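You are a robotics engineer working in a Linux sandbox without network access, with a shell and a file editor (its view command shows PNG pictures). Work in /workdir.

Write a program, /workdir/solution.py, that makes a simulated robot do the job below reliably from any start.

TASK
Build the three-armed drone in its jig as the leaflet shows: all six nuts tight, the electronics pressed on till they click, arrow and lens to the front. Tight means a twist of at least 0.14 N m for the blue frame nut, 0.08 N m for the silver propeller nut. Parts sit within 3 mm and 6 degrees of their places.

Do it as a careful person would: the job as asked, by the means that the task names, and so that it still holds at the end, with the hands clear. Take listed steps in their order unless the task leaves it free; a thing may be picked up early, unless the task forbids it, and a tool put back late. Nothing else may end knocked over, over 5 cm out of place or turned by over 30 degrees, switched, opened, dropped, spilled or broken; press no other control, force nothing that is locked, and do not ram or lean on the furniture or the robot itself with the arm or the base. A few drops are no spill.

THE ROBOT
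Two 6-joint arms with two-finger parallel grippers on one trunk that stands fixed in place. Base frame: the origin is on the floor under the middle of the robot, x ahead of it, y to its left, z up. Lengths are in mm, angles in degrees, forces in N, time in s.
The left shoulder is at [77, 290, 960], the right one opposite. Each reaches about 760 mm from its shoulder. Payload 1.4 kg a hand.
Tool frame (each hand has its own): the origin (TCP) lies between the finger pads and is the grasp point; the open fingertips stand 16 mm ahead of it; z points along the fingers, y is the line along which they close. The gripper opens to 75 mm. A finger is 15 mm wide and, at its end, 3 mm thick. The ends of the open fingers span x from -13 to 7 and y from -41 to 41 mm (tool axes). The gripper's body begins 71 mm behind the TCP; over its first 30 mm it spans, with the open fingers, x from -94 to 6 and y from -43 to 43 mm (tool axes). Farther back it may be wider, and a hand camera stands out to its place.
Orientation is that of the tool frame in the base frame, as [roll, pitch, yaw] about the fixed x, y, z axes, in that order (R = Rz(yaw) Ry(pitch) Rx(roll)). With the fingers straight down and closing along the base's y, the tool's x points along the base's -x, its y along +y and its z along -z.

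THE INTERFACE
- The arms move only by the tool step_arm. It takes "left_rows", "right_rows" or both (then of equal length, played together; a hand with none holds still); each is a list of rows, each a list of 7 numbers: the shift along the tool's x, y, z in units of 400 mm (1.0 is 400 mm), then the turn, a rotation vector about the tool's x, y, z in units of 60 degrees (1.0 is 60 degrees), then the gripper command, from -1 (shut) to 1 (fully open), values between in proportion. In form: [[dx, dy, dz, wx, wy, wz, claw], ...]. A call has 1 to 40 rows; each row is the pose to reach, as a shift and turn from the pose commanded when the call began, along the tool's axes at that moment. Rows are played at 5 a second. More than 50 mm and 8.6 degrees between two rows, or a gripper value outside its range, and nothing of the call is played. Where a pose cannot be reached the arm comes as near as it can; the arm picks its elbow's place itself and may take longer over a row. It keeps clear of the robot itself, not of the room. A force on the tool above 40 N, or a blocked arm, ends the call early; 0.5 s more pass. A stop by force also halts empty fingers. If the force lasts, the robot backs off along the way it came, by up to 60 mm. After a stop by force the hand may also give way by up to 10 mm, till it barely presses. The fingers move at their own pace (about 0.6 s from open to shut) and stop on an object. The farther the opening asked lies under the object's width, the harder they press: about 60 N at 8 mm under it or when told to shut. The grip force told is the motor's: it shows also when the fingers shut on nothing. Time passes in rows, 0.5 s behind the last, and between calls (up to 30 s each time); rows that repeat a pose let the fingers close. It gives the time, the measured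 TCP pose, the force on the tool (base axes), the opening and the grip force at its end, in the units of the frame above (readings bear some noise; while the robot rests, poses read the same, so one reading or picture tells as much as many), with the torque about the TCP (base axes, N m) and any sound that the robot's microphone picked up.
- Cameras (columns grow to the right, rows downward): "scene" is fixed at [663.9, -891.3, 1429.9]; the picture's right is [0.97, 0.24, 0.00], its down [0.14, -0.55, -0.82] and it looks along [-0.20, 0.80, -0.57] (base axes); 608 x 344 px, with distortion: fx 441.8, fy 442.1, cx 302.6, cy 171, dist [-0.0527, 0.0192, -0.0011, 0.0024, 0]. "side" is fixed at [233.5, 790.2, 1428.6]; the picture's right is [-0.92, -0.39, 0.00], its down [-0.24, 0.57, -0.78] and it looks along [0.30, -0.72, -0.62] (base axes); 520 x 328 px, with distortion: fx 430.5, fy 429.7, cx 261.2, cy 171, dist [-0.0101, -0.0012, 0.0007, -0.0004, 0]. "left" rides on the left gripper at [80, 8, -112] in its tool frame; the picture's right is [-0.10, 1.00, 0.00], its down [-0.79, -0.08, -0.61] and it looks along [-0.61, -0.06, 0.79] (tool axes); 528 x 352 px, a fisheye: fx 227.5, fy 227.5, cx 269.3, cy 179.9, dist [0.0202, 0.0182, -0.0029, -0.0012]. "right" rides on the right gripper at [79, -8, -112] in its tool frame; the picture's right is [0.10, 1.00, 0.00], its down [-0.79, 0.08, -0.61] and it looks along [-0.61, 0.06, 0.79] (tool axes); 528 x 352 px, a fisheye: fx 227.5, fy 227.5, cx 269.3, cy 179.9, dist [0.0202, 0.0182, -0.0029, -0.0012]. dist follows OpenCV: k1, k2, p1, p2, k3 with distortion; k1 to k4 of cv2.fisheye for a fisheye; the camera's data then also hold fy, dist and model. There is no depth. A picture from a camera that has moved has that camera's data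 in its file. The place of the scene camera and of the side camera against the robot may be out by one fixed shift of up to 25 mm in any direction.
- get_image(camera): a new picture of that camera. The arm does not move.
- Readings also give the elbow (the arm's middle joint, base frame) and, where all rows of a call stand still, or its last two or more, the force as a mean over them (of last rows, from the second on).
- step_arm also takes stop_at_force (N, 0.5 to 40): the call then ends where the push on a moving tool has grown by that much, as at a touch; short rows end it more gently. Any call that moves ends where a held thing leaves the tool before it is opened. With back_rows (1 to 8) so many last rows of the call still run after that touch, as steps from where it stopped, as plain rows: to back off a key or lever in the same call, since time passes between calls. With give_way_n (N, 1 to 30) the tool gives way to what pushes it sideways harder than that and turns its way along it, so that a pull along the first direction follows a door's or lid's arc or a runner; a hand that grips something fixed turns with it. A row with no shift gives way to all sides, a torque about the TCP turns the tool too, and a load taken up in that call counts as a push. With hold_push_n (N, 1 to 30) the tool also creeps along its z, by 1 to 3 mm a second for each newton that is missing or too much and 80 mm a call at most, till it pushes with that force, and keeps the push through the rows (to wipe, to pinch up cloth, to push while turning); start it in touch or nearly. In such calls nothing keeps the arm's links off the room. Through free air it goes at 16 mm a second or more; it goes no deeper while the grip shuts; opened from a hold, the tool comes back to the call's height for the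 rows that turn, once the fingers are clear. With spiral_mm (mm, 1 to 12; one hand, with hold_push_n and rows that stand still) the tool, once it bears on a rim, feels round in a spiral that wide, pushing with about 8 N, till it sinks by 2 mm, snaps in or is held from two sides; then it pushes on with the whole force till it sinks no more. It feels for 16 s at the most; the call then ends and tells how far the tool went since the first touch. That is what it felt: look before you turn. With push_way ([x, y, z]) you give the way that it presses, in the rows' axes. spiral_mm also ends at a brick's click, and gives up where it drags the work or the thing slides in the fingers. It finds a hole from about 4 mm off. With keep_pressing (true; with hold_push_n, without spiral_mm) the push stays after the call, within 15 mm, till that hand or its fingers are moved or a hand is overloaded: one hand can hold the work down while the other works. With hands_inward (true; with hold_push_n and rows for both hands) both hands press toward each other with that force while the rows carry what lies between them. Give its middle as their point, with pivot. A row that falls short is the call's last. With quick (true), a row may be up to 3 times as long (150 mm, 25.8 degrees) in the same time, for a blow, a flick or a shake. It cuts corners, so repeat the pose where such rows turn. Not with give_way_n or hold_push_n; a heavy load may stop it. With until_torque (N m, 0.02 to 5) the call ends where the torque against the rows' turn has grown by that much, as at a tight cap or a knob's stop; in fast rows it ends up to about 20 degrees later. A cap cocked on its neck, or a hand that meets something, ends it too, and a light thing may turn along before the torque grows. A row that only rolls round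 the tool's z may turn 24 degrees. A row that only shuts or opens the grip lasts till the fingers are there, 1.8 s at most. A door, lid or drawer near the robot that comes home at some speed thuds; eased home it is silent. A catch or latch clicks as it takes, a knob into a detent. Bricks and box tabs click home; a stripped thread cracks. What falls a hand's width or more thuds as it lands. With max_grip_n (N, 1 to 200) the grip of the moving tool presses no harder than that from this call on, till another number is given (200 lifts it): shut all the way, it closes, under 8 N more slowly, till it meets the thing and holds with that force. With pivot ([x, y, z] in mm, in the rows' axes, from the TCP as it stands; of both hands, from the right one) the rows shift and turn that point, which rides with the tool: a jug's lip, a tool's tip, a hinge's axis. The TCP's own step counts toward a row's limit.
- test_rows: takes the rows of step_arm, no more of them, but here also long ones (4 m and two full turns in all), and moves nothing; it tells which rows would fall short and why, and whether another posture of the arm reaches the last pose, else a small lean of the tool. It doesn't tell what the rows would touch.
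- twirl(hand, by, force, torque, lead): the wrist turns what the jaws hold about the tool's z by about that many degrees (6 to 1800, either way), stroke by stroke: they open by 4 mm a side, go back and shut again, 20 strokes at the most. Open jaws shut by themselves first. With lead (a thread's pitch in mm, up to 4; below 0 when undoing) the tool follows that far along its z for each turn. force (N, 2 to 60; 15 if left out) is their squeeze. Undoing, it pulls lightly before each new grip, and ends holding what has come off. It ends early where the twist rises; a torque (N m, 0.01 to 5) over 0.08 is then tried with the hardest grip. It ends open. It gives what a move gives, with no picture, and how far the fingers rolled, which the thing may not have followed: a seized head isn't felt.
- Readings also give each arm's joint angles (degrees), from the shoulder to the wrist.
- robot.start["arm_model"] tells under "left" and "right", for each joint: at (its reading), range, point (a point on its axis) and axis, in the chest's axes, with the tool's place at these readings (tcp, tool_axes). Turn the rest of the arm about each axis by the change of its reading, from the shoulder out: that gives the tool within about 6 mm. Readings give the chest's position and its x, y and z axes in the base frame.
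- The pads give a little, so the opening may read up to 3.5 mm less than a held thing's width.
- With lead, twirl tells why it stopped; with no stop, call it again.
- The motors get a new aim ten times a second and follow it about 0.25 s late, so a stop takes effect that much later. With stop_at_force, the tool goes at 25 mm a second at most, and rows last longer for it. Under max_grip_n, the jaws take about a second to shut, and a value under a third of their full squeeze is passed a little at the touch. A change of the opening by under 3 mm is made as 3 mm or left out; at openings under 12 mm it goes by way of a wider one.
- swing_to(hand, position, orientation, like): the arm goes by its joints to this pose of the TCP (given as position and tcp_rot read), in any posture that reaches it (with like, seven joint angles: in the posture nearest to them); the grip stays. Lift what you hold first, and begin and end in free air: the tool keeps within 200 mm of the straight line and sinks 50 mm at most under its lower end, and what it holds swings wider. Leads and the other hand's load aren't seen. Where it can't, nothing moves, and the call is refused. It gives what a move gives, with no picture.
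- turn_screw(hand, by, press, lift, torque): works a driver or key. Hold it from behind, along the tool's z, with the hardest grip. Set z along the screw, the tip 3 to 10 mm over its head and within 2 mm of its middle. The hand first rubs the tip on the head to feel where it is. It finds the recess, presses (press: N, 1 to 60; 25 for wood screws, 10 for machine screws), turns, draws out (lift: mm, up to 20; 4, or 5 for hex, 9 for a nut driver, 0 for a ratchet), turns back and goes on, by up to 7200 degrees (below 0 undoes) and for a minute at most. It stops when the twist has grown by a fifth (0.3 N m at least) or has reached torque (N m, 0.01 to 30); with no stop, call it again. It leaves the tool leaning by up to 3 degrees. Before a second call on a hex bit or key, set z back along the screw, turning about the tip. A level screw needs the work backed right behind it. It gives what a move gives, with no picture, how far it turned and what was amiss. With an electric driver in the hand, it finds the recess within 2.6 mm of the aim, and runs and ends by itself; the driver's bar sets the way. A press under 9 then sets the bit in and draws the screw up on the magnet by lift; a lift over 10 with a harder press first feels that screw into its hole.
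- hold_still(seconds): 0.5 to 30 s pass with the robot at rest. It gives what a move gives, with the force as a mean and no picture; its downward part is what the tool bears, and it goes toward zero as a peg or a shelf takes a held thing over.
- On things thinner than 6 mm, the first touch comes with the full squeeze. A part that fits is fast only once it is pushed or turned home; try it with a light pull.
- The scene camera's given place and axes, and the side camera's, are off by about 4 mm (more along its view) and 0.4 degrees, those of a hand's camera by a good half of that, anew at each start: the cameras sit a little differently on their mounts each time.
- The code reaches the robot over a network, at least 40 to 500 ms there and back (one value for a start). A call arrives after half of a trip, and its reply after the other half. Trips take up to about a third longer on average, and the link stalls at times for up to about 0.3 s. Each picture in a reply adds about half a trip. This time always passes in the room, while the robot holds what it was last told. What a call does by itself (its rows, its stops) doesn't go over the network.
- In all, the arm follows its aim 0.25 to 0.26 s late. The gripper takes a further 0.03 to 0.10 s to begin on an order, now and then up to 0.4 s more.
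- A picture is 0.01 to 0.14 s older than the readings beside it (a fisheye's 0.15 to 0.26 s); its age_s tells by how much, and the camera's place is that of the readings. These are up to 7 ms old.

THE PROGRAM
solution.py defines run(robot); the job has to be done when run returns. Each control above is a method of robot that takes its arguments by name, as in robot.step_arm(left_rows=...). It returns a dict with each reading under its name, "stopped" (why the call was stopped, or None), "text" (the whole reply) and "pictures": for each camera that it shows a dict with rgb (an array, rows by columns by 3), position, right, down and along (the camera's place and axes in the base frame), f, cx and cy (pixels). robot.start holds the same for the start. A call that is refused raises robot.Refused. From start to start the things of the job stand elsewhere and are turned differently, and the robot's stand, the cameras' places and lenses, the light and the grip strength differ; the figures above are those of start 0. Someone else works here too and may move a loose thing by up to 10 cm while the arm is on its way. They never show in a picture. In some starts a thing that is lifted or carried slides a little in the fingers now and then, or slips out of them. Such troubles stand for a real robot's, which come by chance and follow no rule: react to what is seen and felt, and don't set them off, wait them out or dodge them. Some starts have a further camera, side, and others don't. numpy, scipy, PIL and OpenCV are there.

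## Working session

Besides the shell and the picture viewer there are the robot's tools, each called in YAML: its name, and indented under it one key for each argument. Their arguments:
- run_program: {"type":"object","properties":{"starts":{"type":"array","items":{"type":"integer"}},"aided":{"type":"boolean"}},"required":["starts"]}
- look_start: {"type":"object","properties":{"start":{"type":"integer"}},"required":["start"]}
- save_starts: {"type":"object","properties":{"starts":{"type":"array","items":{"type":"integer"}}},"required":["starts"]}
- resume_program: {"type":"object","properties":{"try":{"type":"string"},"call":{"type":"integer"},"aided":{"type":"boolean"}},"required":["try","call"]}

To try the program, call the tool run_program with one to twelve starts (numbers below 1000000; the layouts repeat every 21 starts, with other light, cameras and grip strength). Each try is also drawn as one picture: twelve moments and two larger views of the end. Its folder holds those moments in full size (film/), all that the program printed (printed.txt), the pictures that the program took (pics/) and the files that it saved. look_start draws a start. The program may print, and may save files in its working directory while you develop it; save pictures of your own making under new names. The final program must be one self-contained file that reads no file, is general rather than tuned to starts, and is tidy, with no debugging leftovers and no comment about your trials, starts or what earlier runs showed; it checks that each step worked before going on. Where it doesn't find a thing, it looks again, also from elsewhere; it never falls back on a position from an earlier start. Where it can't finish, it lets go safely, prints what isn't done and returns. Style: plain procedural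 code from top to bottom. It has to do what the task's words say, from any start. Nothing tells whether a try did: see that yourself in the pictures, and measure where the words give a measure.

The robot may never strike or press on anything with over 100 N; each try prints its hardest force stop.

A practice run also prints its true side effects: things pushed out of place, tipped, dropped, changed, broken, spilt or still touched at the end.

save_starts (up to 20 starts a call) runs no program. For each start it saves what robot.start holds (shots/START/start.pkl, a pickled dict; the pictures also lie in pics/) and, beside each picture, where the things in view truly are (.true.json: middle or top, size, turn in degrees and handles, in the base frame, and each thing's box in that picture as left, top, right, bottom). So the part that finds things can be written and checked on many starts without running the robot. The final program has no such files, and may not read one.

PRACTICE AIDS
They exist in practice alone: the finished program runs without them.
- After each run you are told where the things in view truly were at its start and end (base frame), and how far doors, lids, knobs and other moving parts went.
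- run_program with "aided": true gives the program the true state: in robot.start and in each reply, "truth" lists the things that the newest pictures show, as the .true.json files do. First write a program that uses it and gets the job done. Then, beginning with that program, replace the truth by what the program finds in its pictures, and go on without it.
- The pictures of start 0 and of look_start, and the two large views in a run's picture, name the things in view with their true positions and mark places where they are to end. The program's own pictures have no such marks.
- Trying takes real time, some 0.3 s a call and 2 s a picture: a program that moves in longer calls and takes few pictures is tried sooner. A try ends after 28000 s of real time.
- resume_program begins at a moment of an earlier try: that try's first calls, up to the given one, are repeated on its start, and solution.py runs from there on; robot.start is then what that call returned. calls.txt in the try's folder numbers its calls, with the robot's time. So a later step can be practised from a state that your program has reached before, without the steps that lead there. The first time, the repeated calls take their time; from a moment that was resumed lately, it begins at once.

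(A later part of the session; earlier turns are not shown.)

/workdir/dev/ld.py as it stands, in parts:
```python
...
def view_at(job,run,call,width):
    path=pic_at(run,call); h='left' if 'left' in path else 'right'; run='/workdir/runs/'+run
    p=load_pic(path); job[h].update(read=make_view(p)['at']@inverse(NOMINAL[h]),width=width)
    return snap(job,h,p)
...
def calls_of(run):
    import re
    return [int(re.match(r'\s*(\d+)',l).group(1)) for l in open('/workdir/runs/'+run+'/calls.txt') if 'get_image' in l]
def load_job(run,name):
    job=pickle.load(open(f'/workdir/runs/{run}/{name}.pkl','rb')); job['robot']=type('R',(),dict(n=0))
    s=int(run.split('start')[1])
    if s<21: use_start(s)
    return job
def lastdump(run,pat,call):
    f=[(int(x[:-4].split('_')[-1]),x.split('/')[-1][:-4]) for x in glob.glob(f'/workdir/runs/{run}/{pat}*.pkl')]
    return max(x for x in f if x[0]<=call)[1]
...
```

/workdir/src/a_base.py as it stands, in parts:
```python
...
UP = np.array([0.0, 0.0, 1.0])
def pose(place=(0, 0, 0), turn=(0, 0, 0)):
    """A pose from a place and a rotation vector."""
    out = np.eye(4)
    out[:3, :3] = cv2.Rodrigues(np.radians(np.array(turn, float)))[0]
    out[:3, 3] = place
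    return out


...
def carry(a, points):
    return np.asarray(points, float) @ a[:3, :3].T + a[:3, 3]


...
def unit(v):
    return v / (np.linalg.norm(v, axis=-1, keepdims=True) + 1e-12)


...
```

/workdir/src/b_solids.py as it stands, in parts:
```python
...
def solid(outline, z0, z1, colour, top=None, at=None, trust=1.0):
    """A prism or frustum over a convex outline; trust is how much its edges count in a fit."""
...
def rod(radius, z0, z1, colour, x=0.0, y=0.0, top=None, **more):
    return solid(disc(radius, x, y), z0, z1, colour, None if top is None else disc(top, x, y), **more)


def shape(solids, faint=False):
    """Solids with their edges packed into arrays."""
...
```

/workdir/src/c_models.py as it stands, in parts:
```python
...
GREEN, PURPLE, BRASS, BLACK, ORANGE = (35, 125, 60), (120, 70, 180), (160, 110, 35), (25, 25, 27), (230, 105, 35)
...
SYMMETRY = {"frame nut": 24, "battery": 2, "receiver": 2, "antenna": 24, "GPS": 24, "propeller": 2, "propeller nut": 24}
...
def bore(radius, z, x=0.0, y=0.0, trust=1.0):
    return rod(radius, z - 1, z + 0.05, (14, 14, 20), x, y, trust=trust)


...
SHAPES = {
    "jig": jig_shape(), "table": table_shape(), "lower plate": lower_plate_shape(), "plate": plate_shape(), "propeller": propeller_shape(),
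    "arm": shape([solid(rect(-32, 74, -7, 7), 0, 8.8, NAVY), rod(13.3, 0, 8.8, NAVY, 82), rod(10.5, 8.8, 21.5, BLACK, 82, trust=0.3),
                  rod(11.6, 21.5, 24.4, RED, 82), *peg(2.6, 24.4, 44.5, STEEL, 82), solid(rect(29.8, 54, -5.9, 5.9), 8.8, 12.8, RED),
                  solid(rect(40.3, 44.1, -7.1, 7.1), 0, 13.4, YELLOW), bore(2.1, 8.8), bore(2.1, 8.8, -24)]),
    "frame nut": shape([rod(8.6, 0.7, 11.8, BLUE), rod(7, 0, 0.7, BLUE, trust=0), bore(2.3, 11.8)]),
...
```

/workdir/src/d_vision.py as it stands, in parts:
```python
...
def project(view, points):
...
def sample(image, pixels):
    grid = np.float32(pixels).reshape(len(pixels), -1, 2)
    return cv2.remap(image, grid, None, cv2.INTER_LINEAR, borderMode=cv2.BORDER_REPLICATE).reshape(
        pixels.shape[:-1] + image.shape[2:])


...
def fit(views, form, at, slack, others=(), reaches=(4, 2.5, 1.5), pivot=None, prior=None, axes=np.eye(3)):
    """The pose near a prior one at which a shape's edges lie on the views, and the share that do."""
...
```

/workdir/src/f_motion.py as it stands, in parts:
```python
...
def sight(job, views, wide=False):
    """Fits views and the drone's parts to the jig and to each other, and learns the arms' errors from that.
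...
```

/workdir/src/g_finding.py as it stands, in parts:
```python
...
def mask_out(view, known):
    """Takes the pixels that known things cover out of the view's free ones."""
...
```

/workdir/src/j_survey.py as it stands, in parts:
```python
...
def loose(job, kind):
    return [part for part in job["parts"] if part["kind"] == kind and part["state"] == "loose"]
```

```bash
cd /workdir && grep -v "sight\|     no\|stops so far\|found" runs/038_start9/log.txt | cut -c1-170; cat > /tmp/v.py <<'E'
import glob,cv2,numpy as np,sys
P=sorted(glob.glob('/workdir/runs/038_start9/pics/*.png'))
print([p.split('/')[-1] for p in P])
ims=[cv2.resize(cv2.imread(p)[110:190,215:325],None,fx=3.6,fy=3.6,interpolation=cv2.INTER_CUBIC) for p in P[-16:]]
for i,p in zip(ims,P[-16:]): cv2.putText(i,p.split('/')[-1],(3,16),0,0.6,(0,255,255),2)
ims+=[0*ims[0]]*(-len(ims)%4)
cv2.imwrite('/tmp/pv.png',np.vstack([np.hstack(ims[k:k+4]) for k in range(0,len(ims),4)]))
E
python /tmp/v.py | cut -c1-400
```

```text
TRIAL 27 4 44 [693.35  22.01 742.37] -1.22
   TRUTH orange propeller [217.61  47.16   3.  ] [101.0, 14.0, 8.0] 154.99 {'tilt': 0, 'foot_top_z': [742.0, 750.0]}
  miss [-1.77  1.4  -6.78] 0.87 None 0.3
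  miss [ 2.15 -0.73  0.47] 0.83 1.75 -0.47
closed lag [ 1.99 -0.83  8.41 -0.32 -0.65  0.09] F [-0.9 -0.4  1.7] T [ 0.04 -0.03  0.01] w 0.1
   TRUTH orange propeller [221.61  45.16   7.  ] [101.0, 14.0, 8.0] 153.99 {'tilt': 73, 'foot_top_z': [740.0, 760.0]}
dragged lag [ 7.01 -3.46  7.94 -0.78 -1.77  0.07] F [ 1.5 -1.6  1.3] T [ 0.03 -0.01 -0.02] w 0.1
   TRUTH orange propeller [216.61  47.16   7.  ] [101.0, 14.0, 8.0] 153.99 {'tilt': 73, 'foot_top_z': [742.0, 759.0]}
TRIAL 36 4 44 [696.15  35.69 742.16] -5.54
   TRUTH orange propeller [220.61  60.16   3.  ] [101.0, 14.0, 8.0] 151.99 {'tilt': 173, 'foot_top_z': [736.0, 756.0]}
  miss [-0.17  0.04 -1.23] 0.67 None 2.28
  miss [ 0.24 -0.36  3.5 ] 0.54 1.87 2.45
  miss [-0.14 -0.37 -2.73] 0.71 1.87 3.43
  miss [-2.12 -0.24  1.29] 0.66 1.87 3.83
closed lag [ 0.44 -0.2   1.56 -0.3  -0.25 -0.13] F [ 0.  -0.6  0.1] T [ 0.01  0.02 -0.02] w 0.1
   TRUTH orange propeller [223.61  59.16   7.  ] [101.0, 14.0, 8.0] 151.99 {'tilt': 107, 'foot_top_z': [740.0, 759.0]}
dragged lag [ 2.76 -0.9   1.08 -0.43 -0.64 -0.06] F [ 0.7 -0.5  0.4] T [-0.02 -0.03  0.01] w 0.1
   TRUTH orange propeller [215.61  62.16   7.  ] [101.0, 14.0, 8.0] 151.99 {'tilt': 107, 'foot_top_z': [741.0, 759.0]}
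TRIAL 43 4 44 [696.86  50.7  742.1 ] -10.08
   TRUTH orange propeller [221.61  75.16   3.  ] [101.0, 14.0, 8.0] 148.99 {'tilt': 7, 'foot_top_z': [736.0, 756.0]}
  miss [-2.16  0.8  -4.09] 0.87 None 5.36
  miss [ 1.74  0.43 -0.28] 0.51 None 6.22
closed lag [ 0.89 -0.53  2.94 -0.19 -0.44  0.04] F [-0.1 -1.8  0.4] T [ 0.    0.03 -0.01] w 0.1
   TRUTH orange propeller [221.61  74.16  16.  ] [101.0, 14.0, 8.0] 148.99 {'tilt': 75, 'foot_top_z': [737.0, 781.0]}
dragged lag [ 3.33 -1.51  2.05 -0.33 -0.84  0.  ] F [ 1.1 -1.  -1.3] T [ 0.    0.02 -0.03] w 0.1
   TRUTH orange propeller [212.61  77.16  16.  ] [101.0, 14.0, 8.0] 148.99 {'tilt': 75, 'foot_top_z': [737.0, 782.0]}
TRIAL 36 2 44 [685.55  45.91 742.3 ] -12.41
   TRUTH orange propeller [210.61  70.16   3.  ] [101.0, 14.0, 8.0] 144.99 {'tilt': 0, 'foot_top_z': [742.0, 750.0]}
  miss [ 0.1   0.04 -1.59] 0.01 None 0.15
SETBACK the propeller is not where it was
TRIAL 27 10 44 [686.03  45.93 742.29] -12.51
   TRUTH orange propeller [210.61  70.16   3.  ] [101.0, 14.0, 8.0] 144.99 {'tilt': 0, 'foot_top_z': [742.0, 750.0]}
  miss [-0.81  2.07 -3.67] 0.91 None 0.25
  miss [-0.43 -1.41  0.22] 0.69 0.14 -0.24
closed lag [10.12 -2.71 23.55 -0.89 -3.04  0.26] F [-0.6 -0.6  0.7] T [ 0.   -0.04 -0.01] w 0.0
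   TRUTH orange propeller [219.61  72.16  12.  ] [101.0, 14.0, 8.0] 143.99 {'tilt': 71, 'foot_top_z': [745.0, 765.0]}
dragged lag [14.71 -4.4  18.64 -1.35 -3.96  0.19] F [ 1.5 -0.4  1.9] T [-0.02 -0.04 -0.01] w 0.0
   TRUTH orange propeller [213.61  74.16   8.  ] [101.0, 14.0, 8.0] 143.99 {'tilt': 70, 'foot_top_z': [740.0, 761.0]}
TRIAL 36 10 46 [703.78  53.55 741.83] -23.25
   TRUTH orange propeller [229.61  77.16   1.  ] [101.0, 14.0, 8.0] 135.99 {'tilt': 2, 'foot_top_z': [739.0, 750.0]}
  miss [ 0.23  2.31 -2.61] 0.9 None 1.37
  miss [-1.58  0.1   0.07] 0.84 -0.34 1.08
closed lag [ 3.29 -2.32 10.95 -0.63 -0.92 -0.03] F [ 0.  -0.8  0.9] T [0.04 0.03 0.04] w 0.8
   TRUTH orange propeller [239.61  70.16  16.  ] [101.0, 14.0, 8.0] 135.99 {'tilt': 74, 'foot_top_z': [737.0, 781.0]}
dragged lag [ 8.63 -5.31 11.04 -1.02 -2.27 -0.2 ] F [ 2.5 -1.7  0.2] T [-0.02 -0.06  0.01] w 0.8
   TRUTH orange propeller [234.61  72.16  18.  ] [101.0, 14.0, 8.0] 135.99 {'tilt': 73, 'foot_top_z': [737.0, 785.0]}
TIME 91.46 cpu 3.45 sim 246.9 {'step_arm': (47, 60), 'get_image': (41, 29)}
['078_left.png', '080_left.png', '081_left.png', '083_left.png', '086_left.png', '088_left.png', '090_left.png', '095_left.png', '097_left.png', '098_left.png', '100_left.png', '103_left.png', '105_left.png', '107_left.png', '110_left.png', '112_left.png', '116_left.png', '119_left.png', '120_left.png', '122_left.png', '124_left.png', '126_left.png', '129_left.png', '133_left.png', '135_left.png',
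```

View /tmp/pv.png

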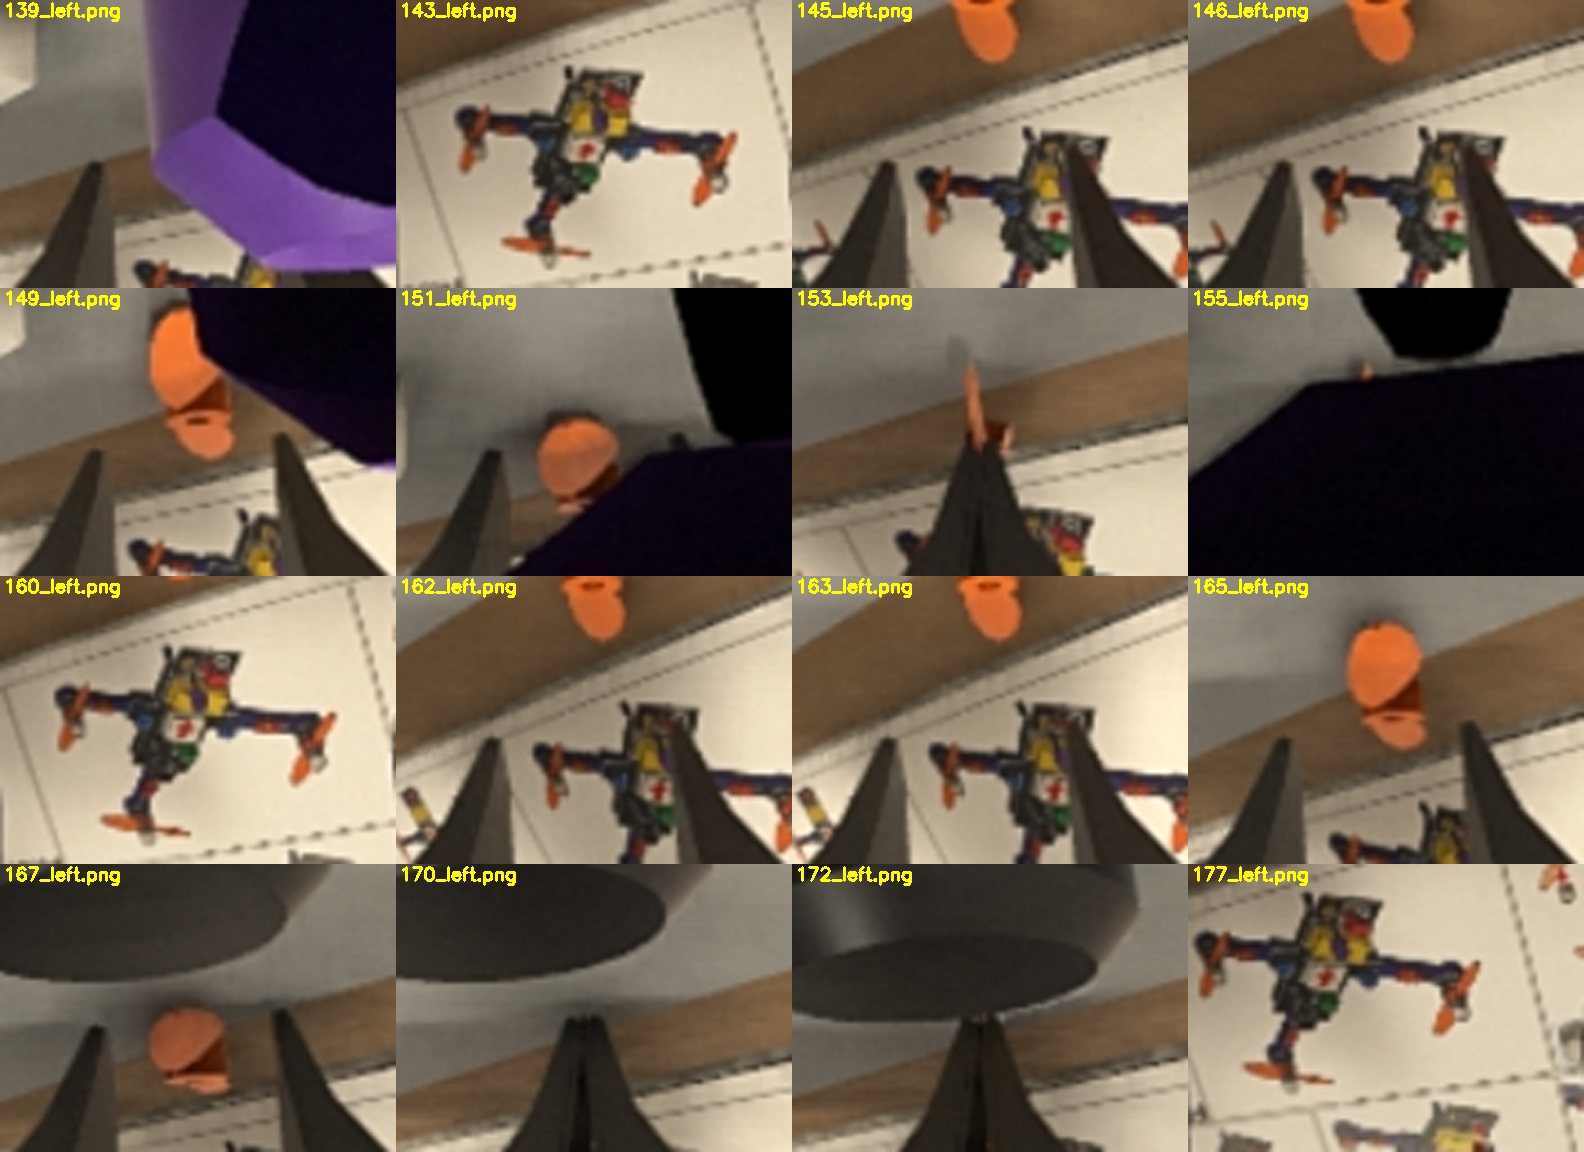

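```bash
cd /workdir && cat > /tmp/r1.py <<'E'
exec(open('/workdir/dev/ld.py').read())
from scipy.spatial import ConvexHull
for kind in ('arm','antenna','GPS','camera','propeller nut','plate'):
    f=SHAPES[kind]; P=np.r_[f['a'],f['b']]; vol=[ConvexHull(s['v']).volume for s in f['solids']]; c=np.average([s['v'].mean(0) for s in f['solids']],0,vol)
    out=[]
    for e in ConvexHull(P).equations:
        n=e[:3]; h=lambda n:((P-c)@unit(n)).max(); u=unit(np.cross(n,[0.3,0.5,0.81])); v=np.cross(n,u)
        if all(h(n+0.06*(np.cos(a)*u+np.sin(a)*v))>h(n)-1e-6 for a in np.arange(16)*np.pi/8):
            ax=np.cross(n,-UP); ang=np.degrees(np.arccos(-n[2])); t=unit(ax)*ang
            if kind in SYMMETRY: t=np.array([0,ang,0])
            if not any(np.linalg.norm(t-o[0])<3 for o in out): out.append((t,h(n)))
    print(kind,c.round(1),[(o[0].round(1).tolist(),round(float(o[1]),1)) for o in out])
def prop(sign):
    half = np.array([[5, 4.7], [15, 7.3], [27, 7.6], [40, 6.1], [47, 4.1], [50.5, 1]]); blade = np.r_[half * [1, -1], half[::-1]]
    return shape([rod(7, 0, 8, ORANGE), bore(2, 8)] + [solid(blade, -0.4, 0.4, ORANGE, at=pose(turn=[0, 0, a]) @ pose([0, 0, 3.5], [17*sign, 0, 0])) for a in (0, 180)])
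F=[prop(1),prop(-1)]
import io,contextlib
for s in (9,17,18,5):
    run='037_start%d'%s; name=lastdump(run,'seat0',50); job=load_job(run,name); n=int(name.split('_')[1]); V=[]
    with contextlib.redirect_stdout(io.StringIO()):
        for c in calls_of(run):
            if 20<c<=n: v=view_at(job,run,c,75); sight(job,[v]); mask_out(v,v['near']); V.append(v)
    for p in loose(job,'propeller'):
        vs=sorted(V,key=lambda v:-np.mean(sample(v['free'],project(v,carry(p['at'],F[0]['middle']))))/np.linalg.norm(v['at'][:3,3]-p['at'][:3,3]))[:5]
        print(s,p['at'][:2,3].round(),[np.round([fit([v],f,p['at'],[4,4,1,2,2,4],[(SHAPES['table'],job['jig'])],(3,2,1.5))[1] for v in vs],2) for f in F])
E
python /tmp/r1.py | cut -c1-420
```

```text
arm [48.1 -0.   7.9] [([96.1, -5.4, 0.0], 11.5), ([-96.1, -5.4, 0.0], 11.5), ([0.0, -162.4, 0.0], 25.0), ([-88.8, -132.9, 0.0], 25.1), ([31.7, -159.2, 0.0], 25.1), ([89.9, -5.1, 0.0], 11.5), ([-89.9, -5.1, 0.0], 11.5), ([0.0, 0.0, 0.0], 7.9)]
antenna [-0.  -0.  31.8] [([0.0, 87.5, 0.0], 7.0), ([0.0, 0.0, 0.0], 31.8), ([0.0, 180.0, 0.0], 19.2)]
GPS [-0.  -0.  12.9] [([0.0, 53.8, 0.0], 11.9), ([0.0, 0.0, 0.0], 12.9), ([0.0, 90.0, 0.0], 12.6), ([0.0, 180.0, 0.0], 6.6)]
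camera [-1.6  0.  10.8] [([0.0, -41.6, 0.0], 12.4), ([41.5, -53.5, 0.0], 14.1), ([0.0, 0.0, 0.0], 10.8), ([0.0, 90.0, 0.0], 9.6), ([90.0, 0.0, 0.0], 9.3), ([-90.0, 0.0, 0.0], 9.3), ([0.0, -90.0, 0.0], 15.7)]
propeller nut [-0.   0.   7.9] [([0.0, 0.0, 0.0], 7.9), ([0.0, 90.0, 0.0], 8.0), ([0.0, 117.2, 0.0], 8.6), ([0.0, 180.0, 0.0], 11.1)]
plate [-7.4 -0.1  1.9] [([-151.3, -47.5, 0.0], 20.6), ([-148.4, -59.9, 0.0], 20.6), ([140.3, -32.6, 0.0], 33.0), ([-112.3, -122.1, 0.0], 22.1), ([-136.0, -90.9, 0.0], 21.5), ([85.4, -28.5, 0.0], 54.4), ([-0.0, -90.0, 0.0], 82.5), ([0.0, 90.0, -0.0], 83.3), ([0.0, 0.0, 0.0], 1.9), ([-85.4, -28.5, 0.0], 54.5)]
9 [ 610. -264.] [array([0.9 , 0.97, 0.86, 0.98, 0.9 ]), array([0.42, 0.65, 0.39, 0.42, 0.42])]
9 [692.  21.] [array([0.92, 1.  , 0.88, 0.92, 0.63]), array([0.43, 0.42, 0.45, 0.48, 0.51])]
9 [ 422. -425.] [array([0.87, 0.67, 0.59, 0.  , 0.  ]), array([0.81, 0.56, 0.67, 0.  , 0.  ])]
17 [ 737. -125.] [array([0.93, 0.96, 0.89, 0.81, 0.79]), array([0.68, 0.52, 0.41, 0.41, 0.63])]
17 [ 618. -251.] [array([0.93, 0.8 , 0.96, 0.96, 0.88]), array([0.48, 0.4 , 0.54, 0.42, 0.45])]
17 [748. -10.] [array([0.9 , 0.81, 0.96, 0.59, 0.81]), array([0.38, 0.38, 0.53, 0.34, 0.45])]
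18 [658. 274.] [array([1.  , 0.97, 0.99, 0.99, 0.72]), array([0.57, 0.41, 0.85, 0.47, 0.37])]
18 [800. 247.] [array([0.98, 0.97, 0.98, 0.96, 0.76]), array([0.47, 0.66, 0.39, 0.9 , 0.51])]
18 [704.  92.] [array([0.92, 0.98, 0.94, 0.97, 0.9 ]), array([0.41, 0.45, 0.38, 0.45, 0.42])]
5 [ 554. -315.] [array([0.94, 0.98, 0.97, 0.96, 0.83]), array([0.39, 0.59, 0.44, 0.52, 0.53])]
5 [ 665. -190.] [array([0.99, 0.96, 0.83, 0.79, 0.82]), array([0.82, 0.63, 0.4 , 0.45, 0.58])]
5 [699. -24.] [array([0.99, 0.95, 0.9 , 0.88, 0.94]), array([0.71, 0.53, 0.42, 0.46, 0.65])]
```

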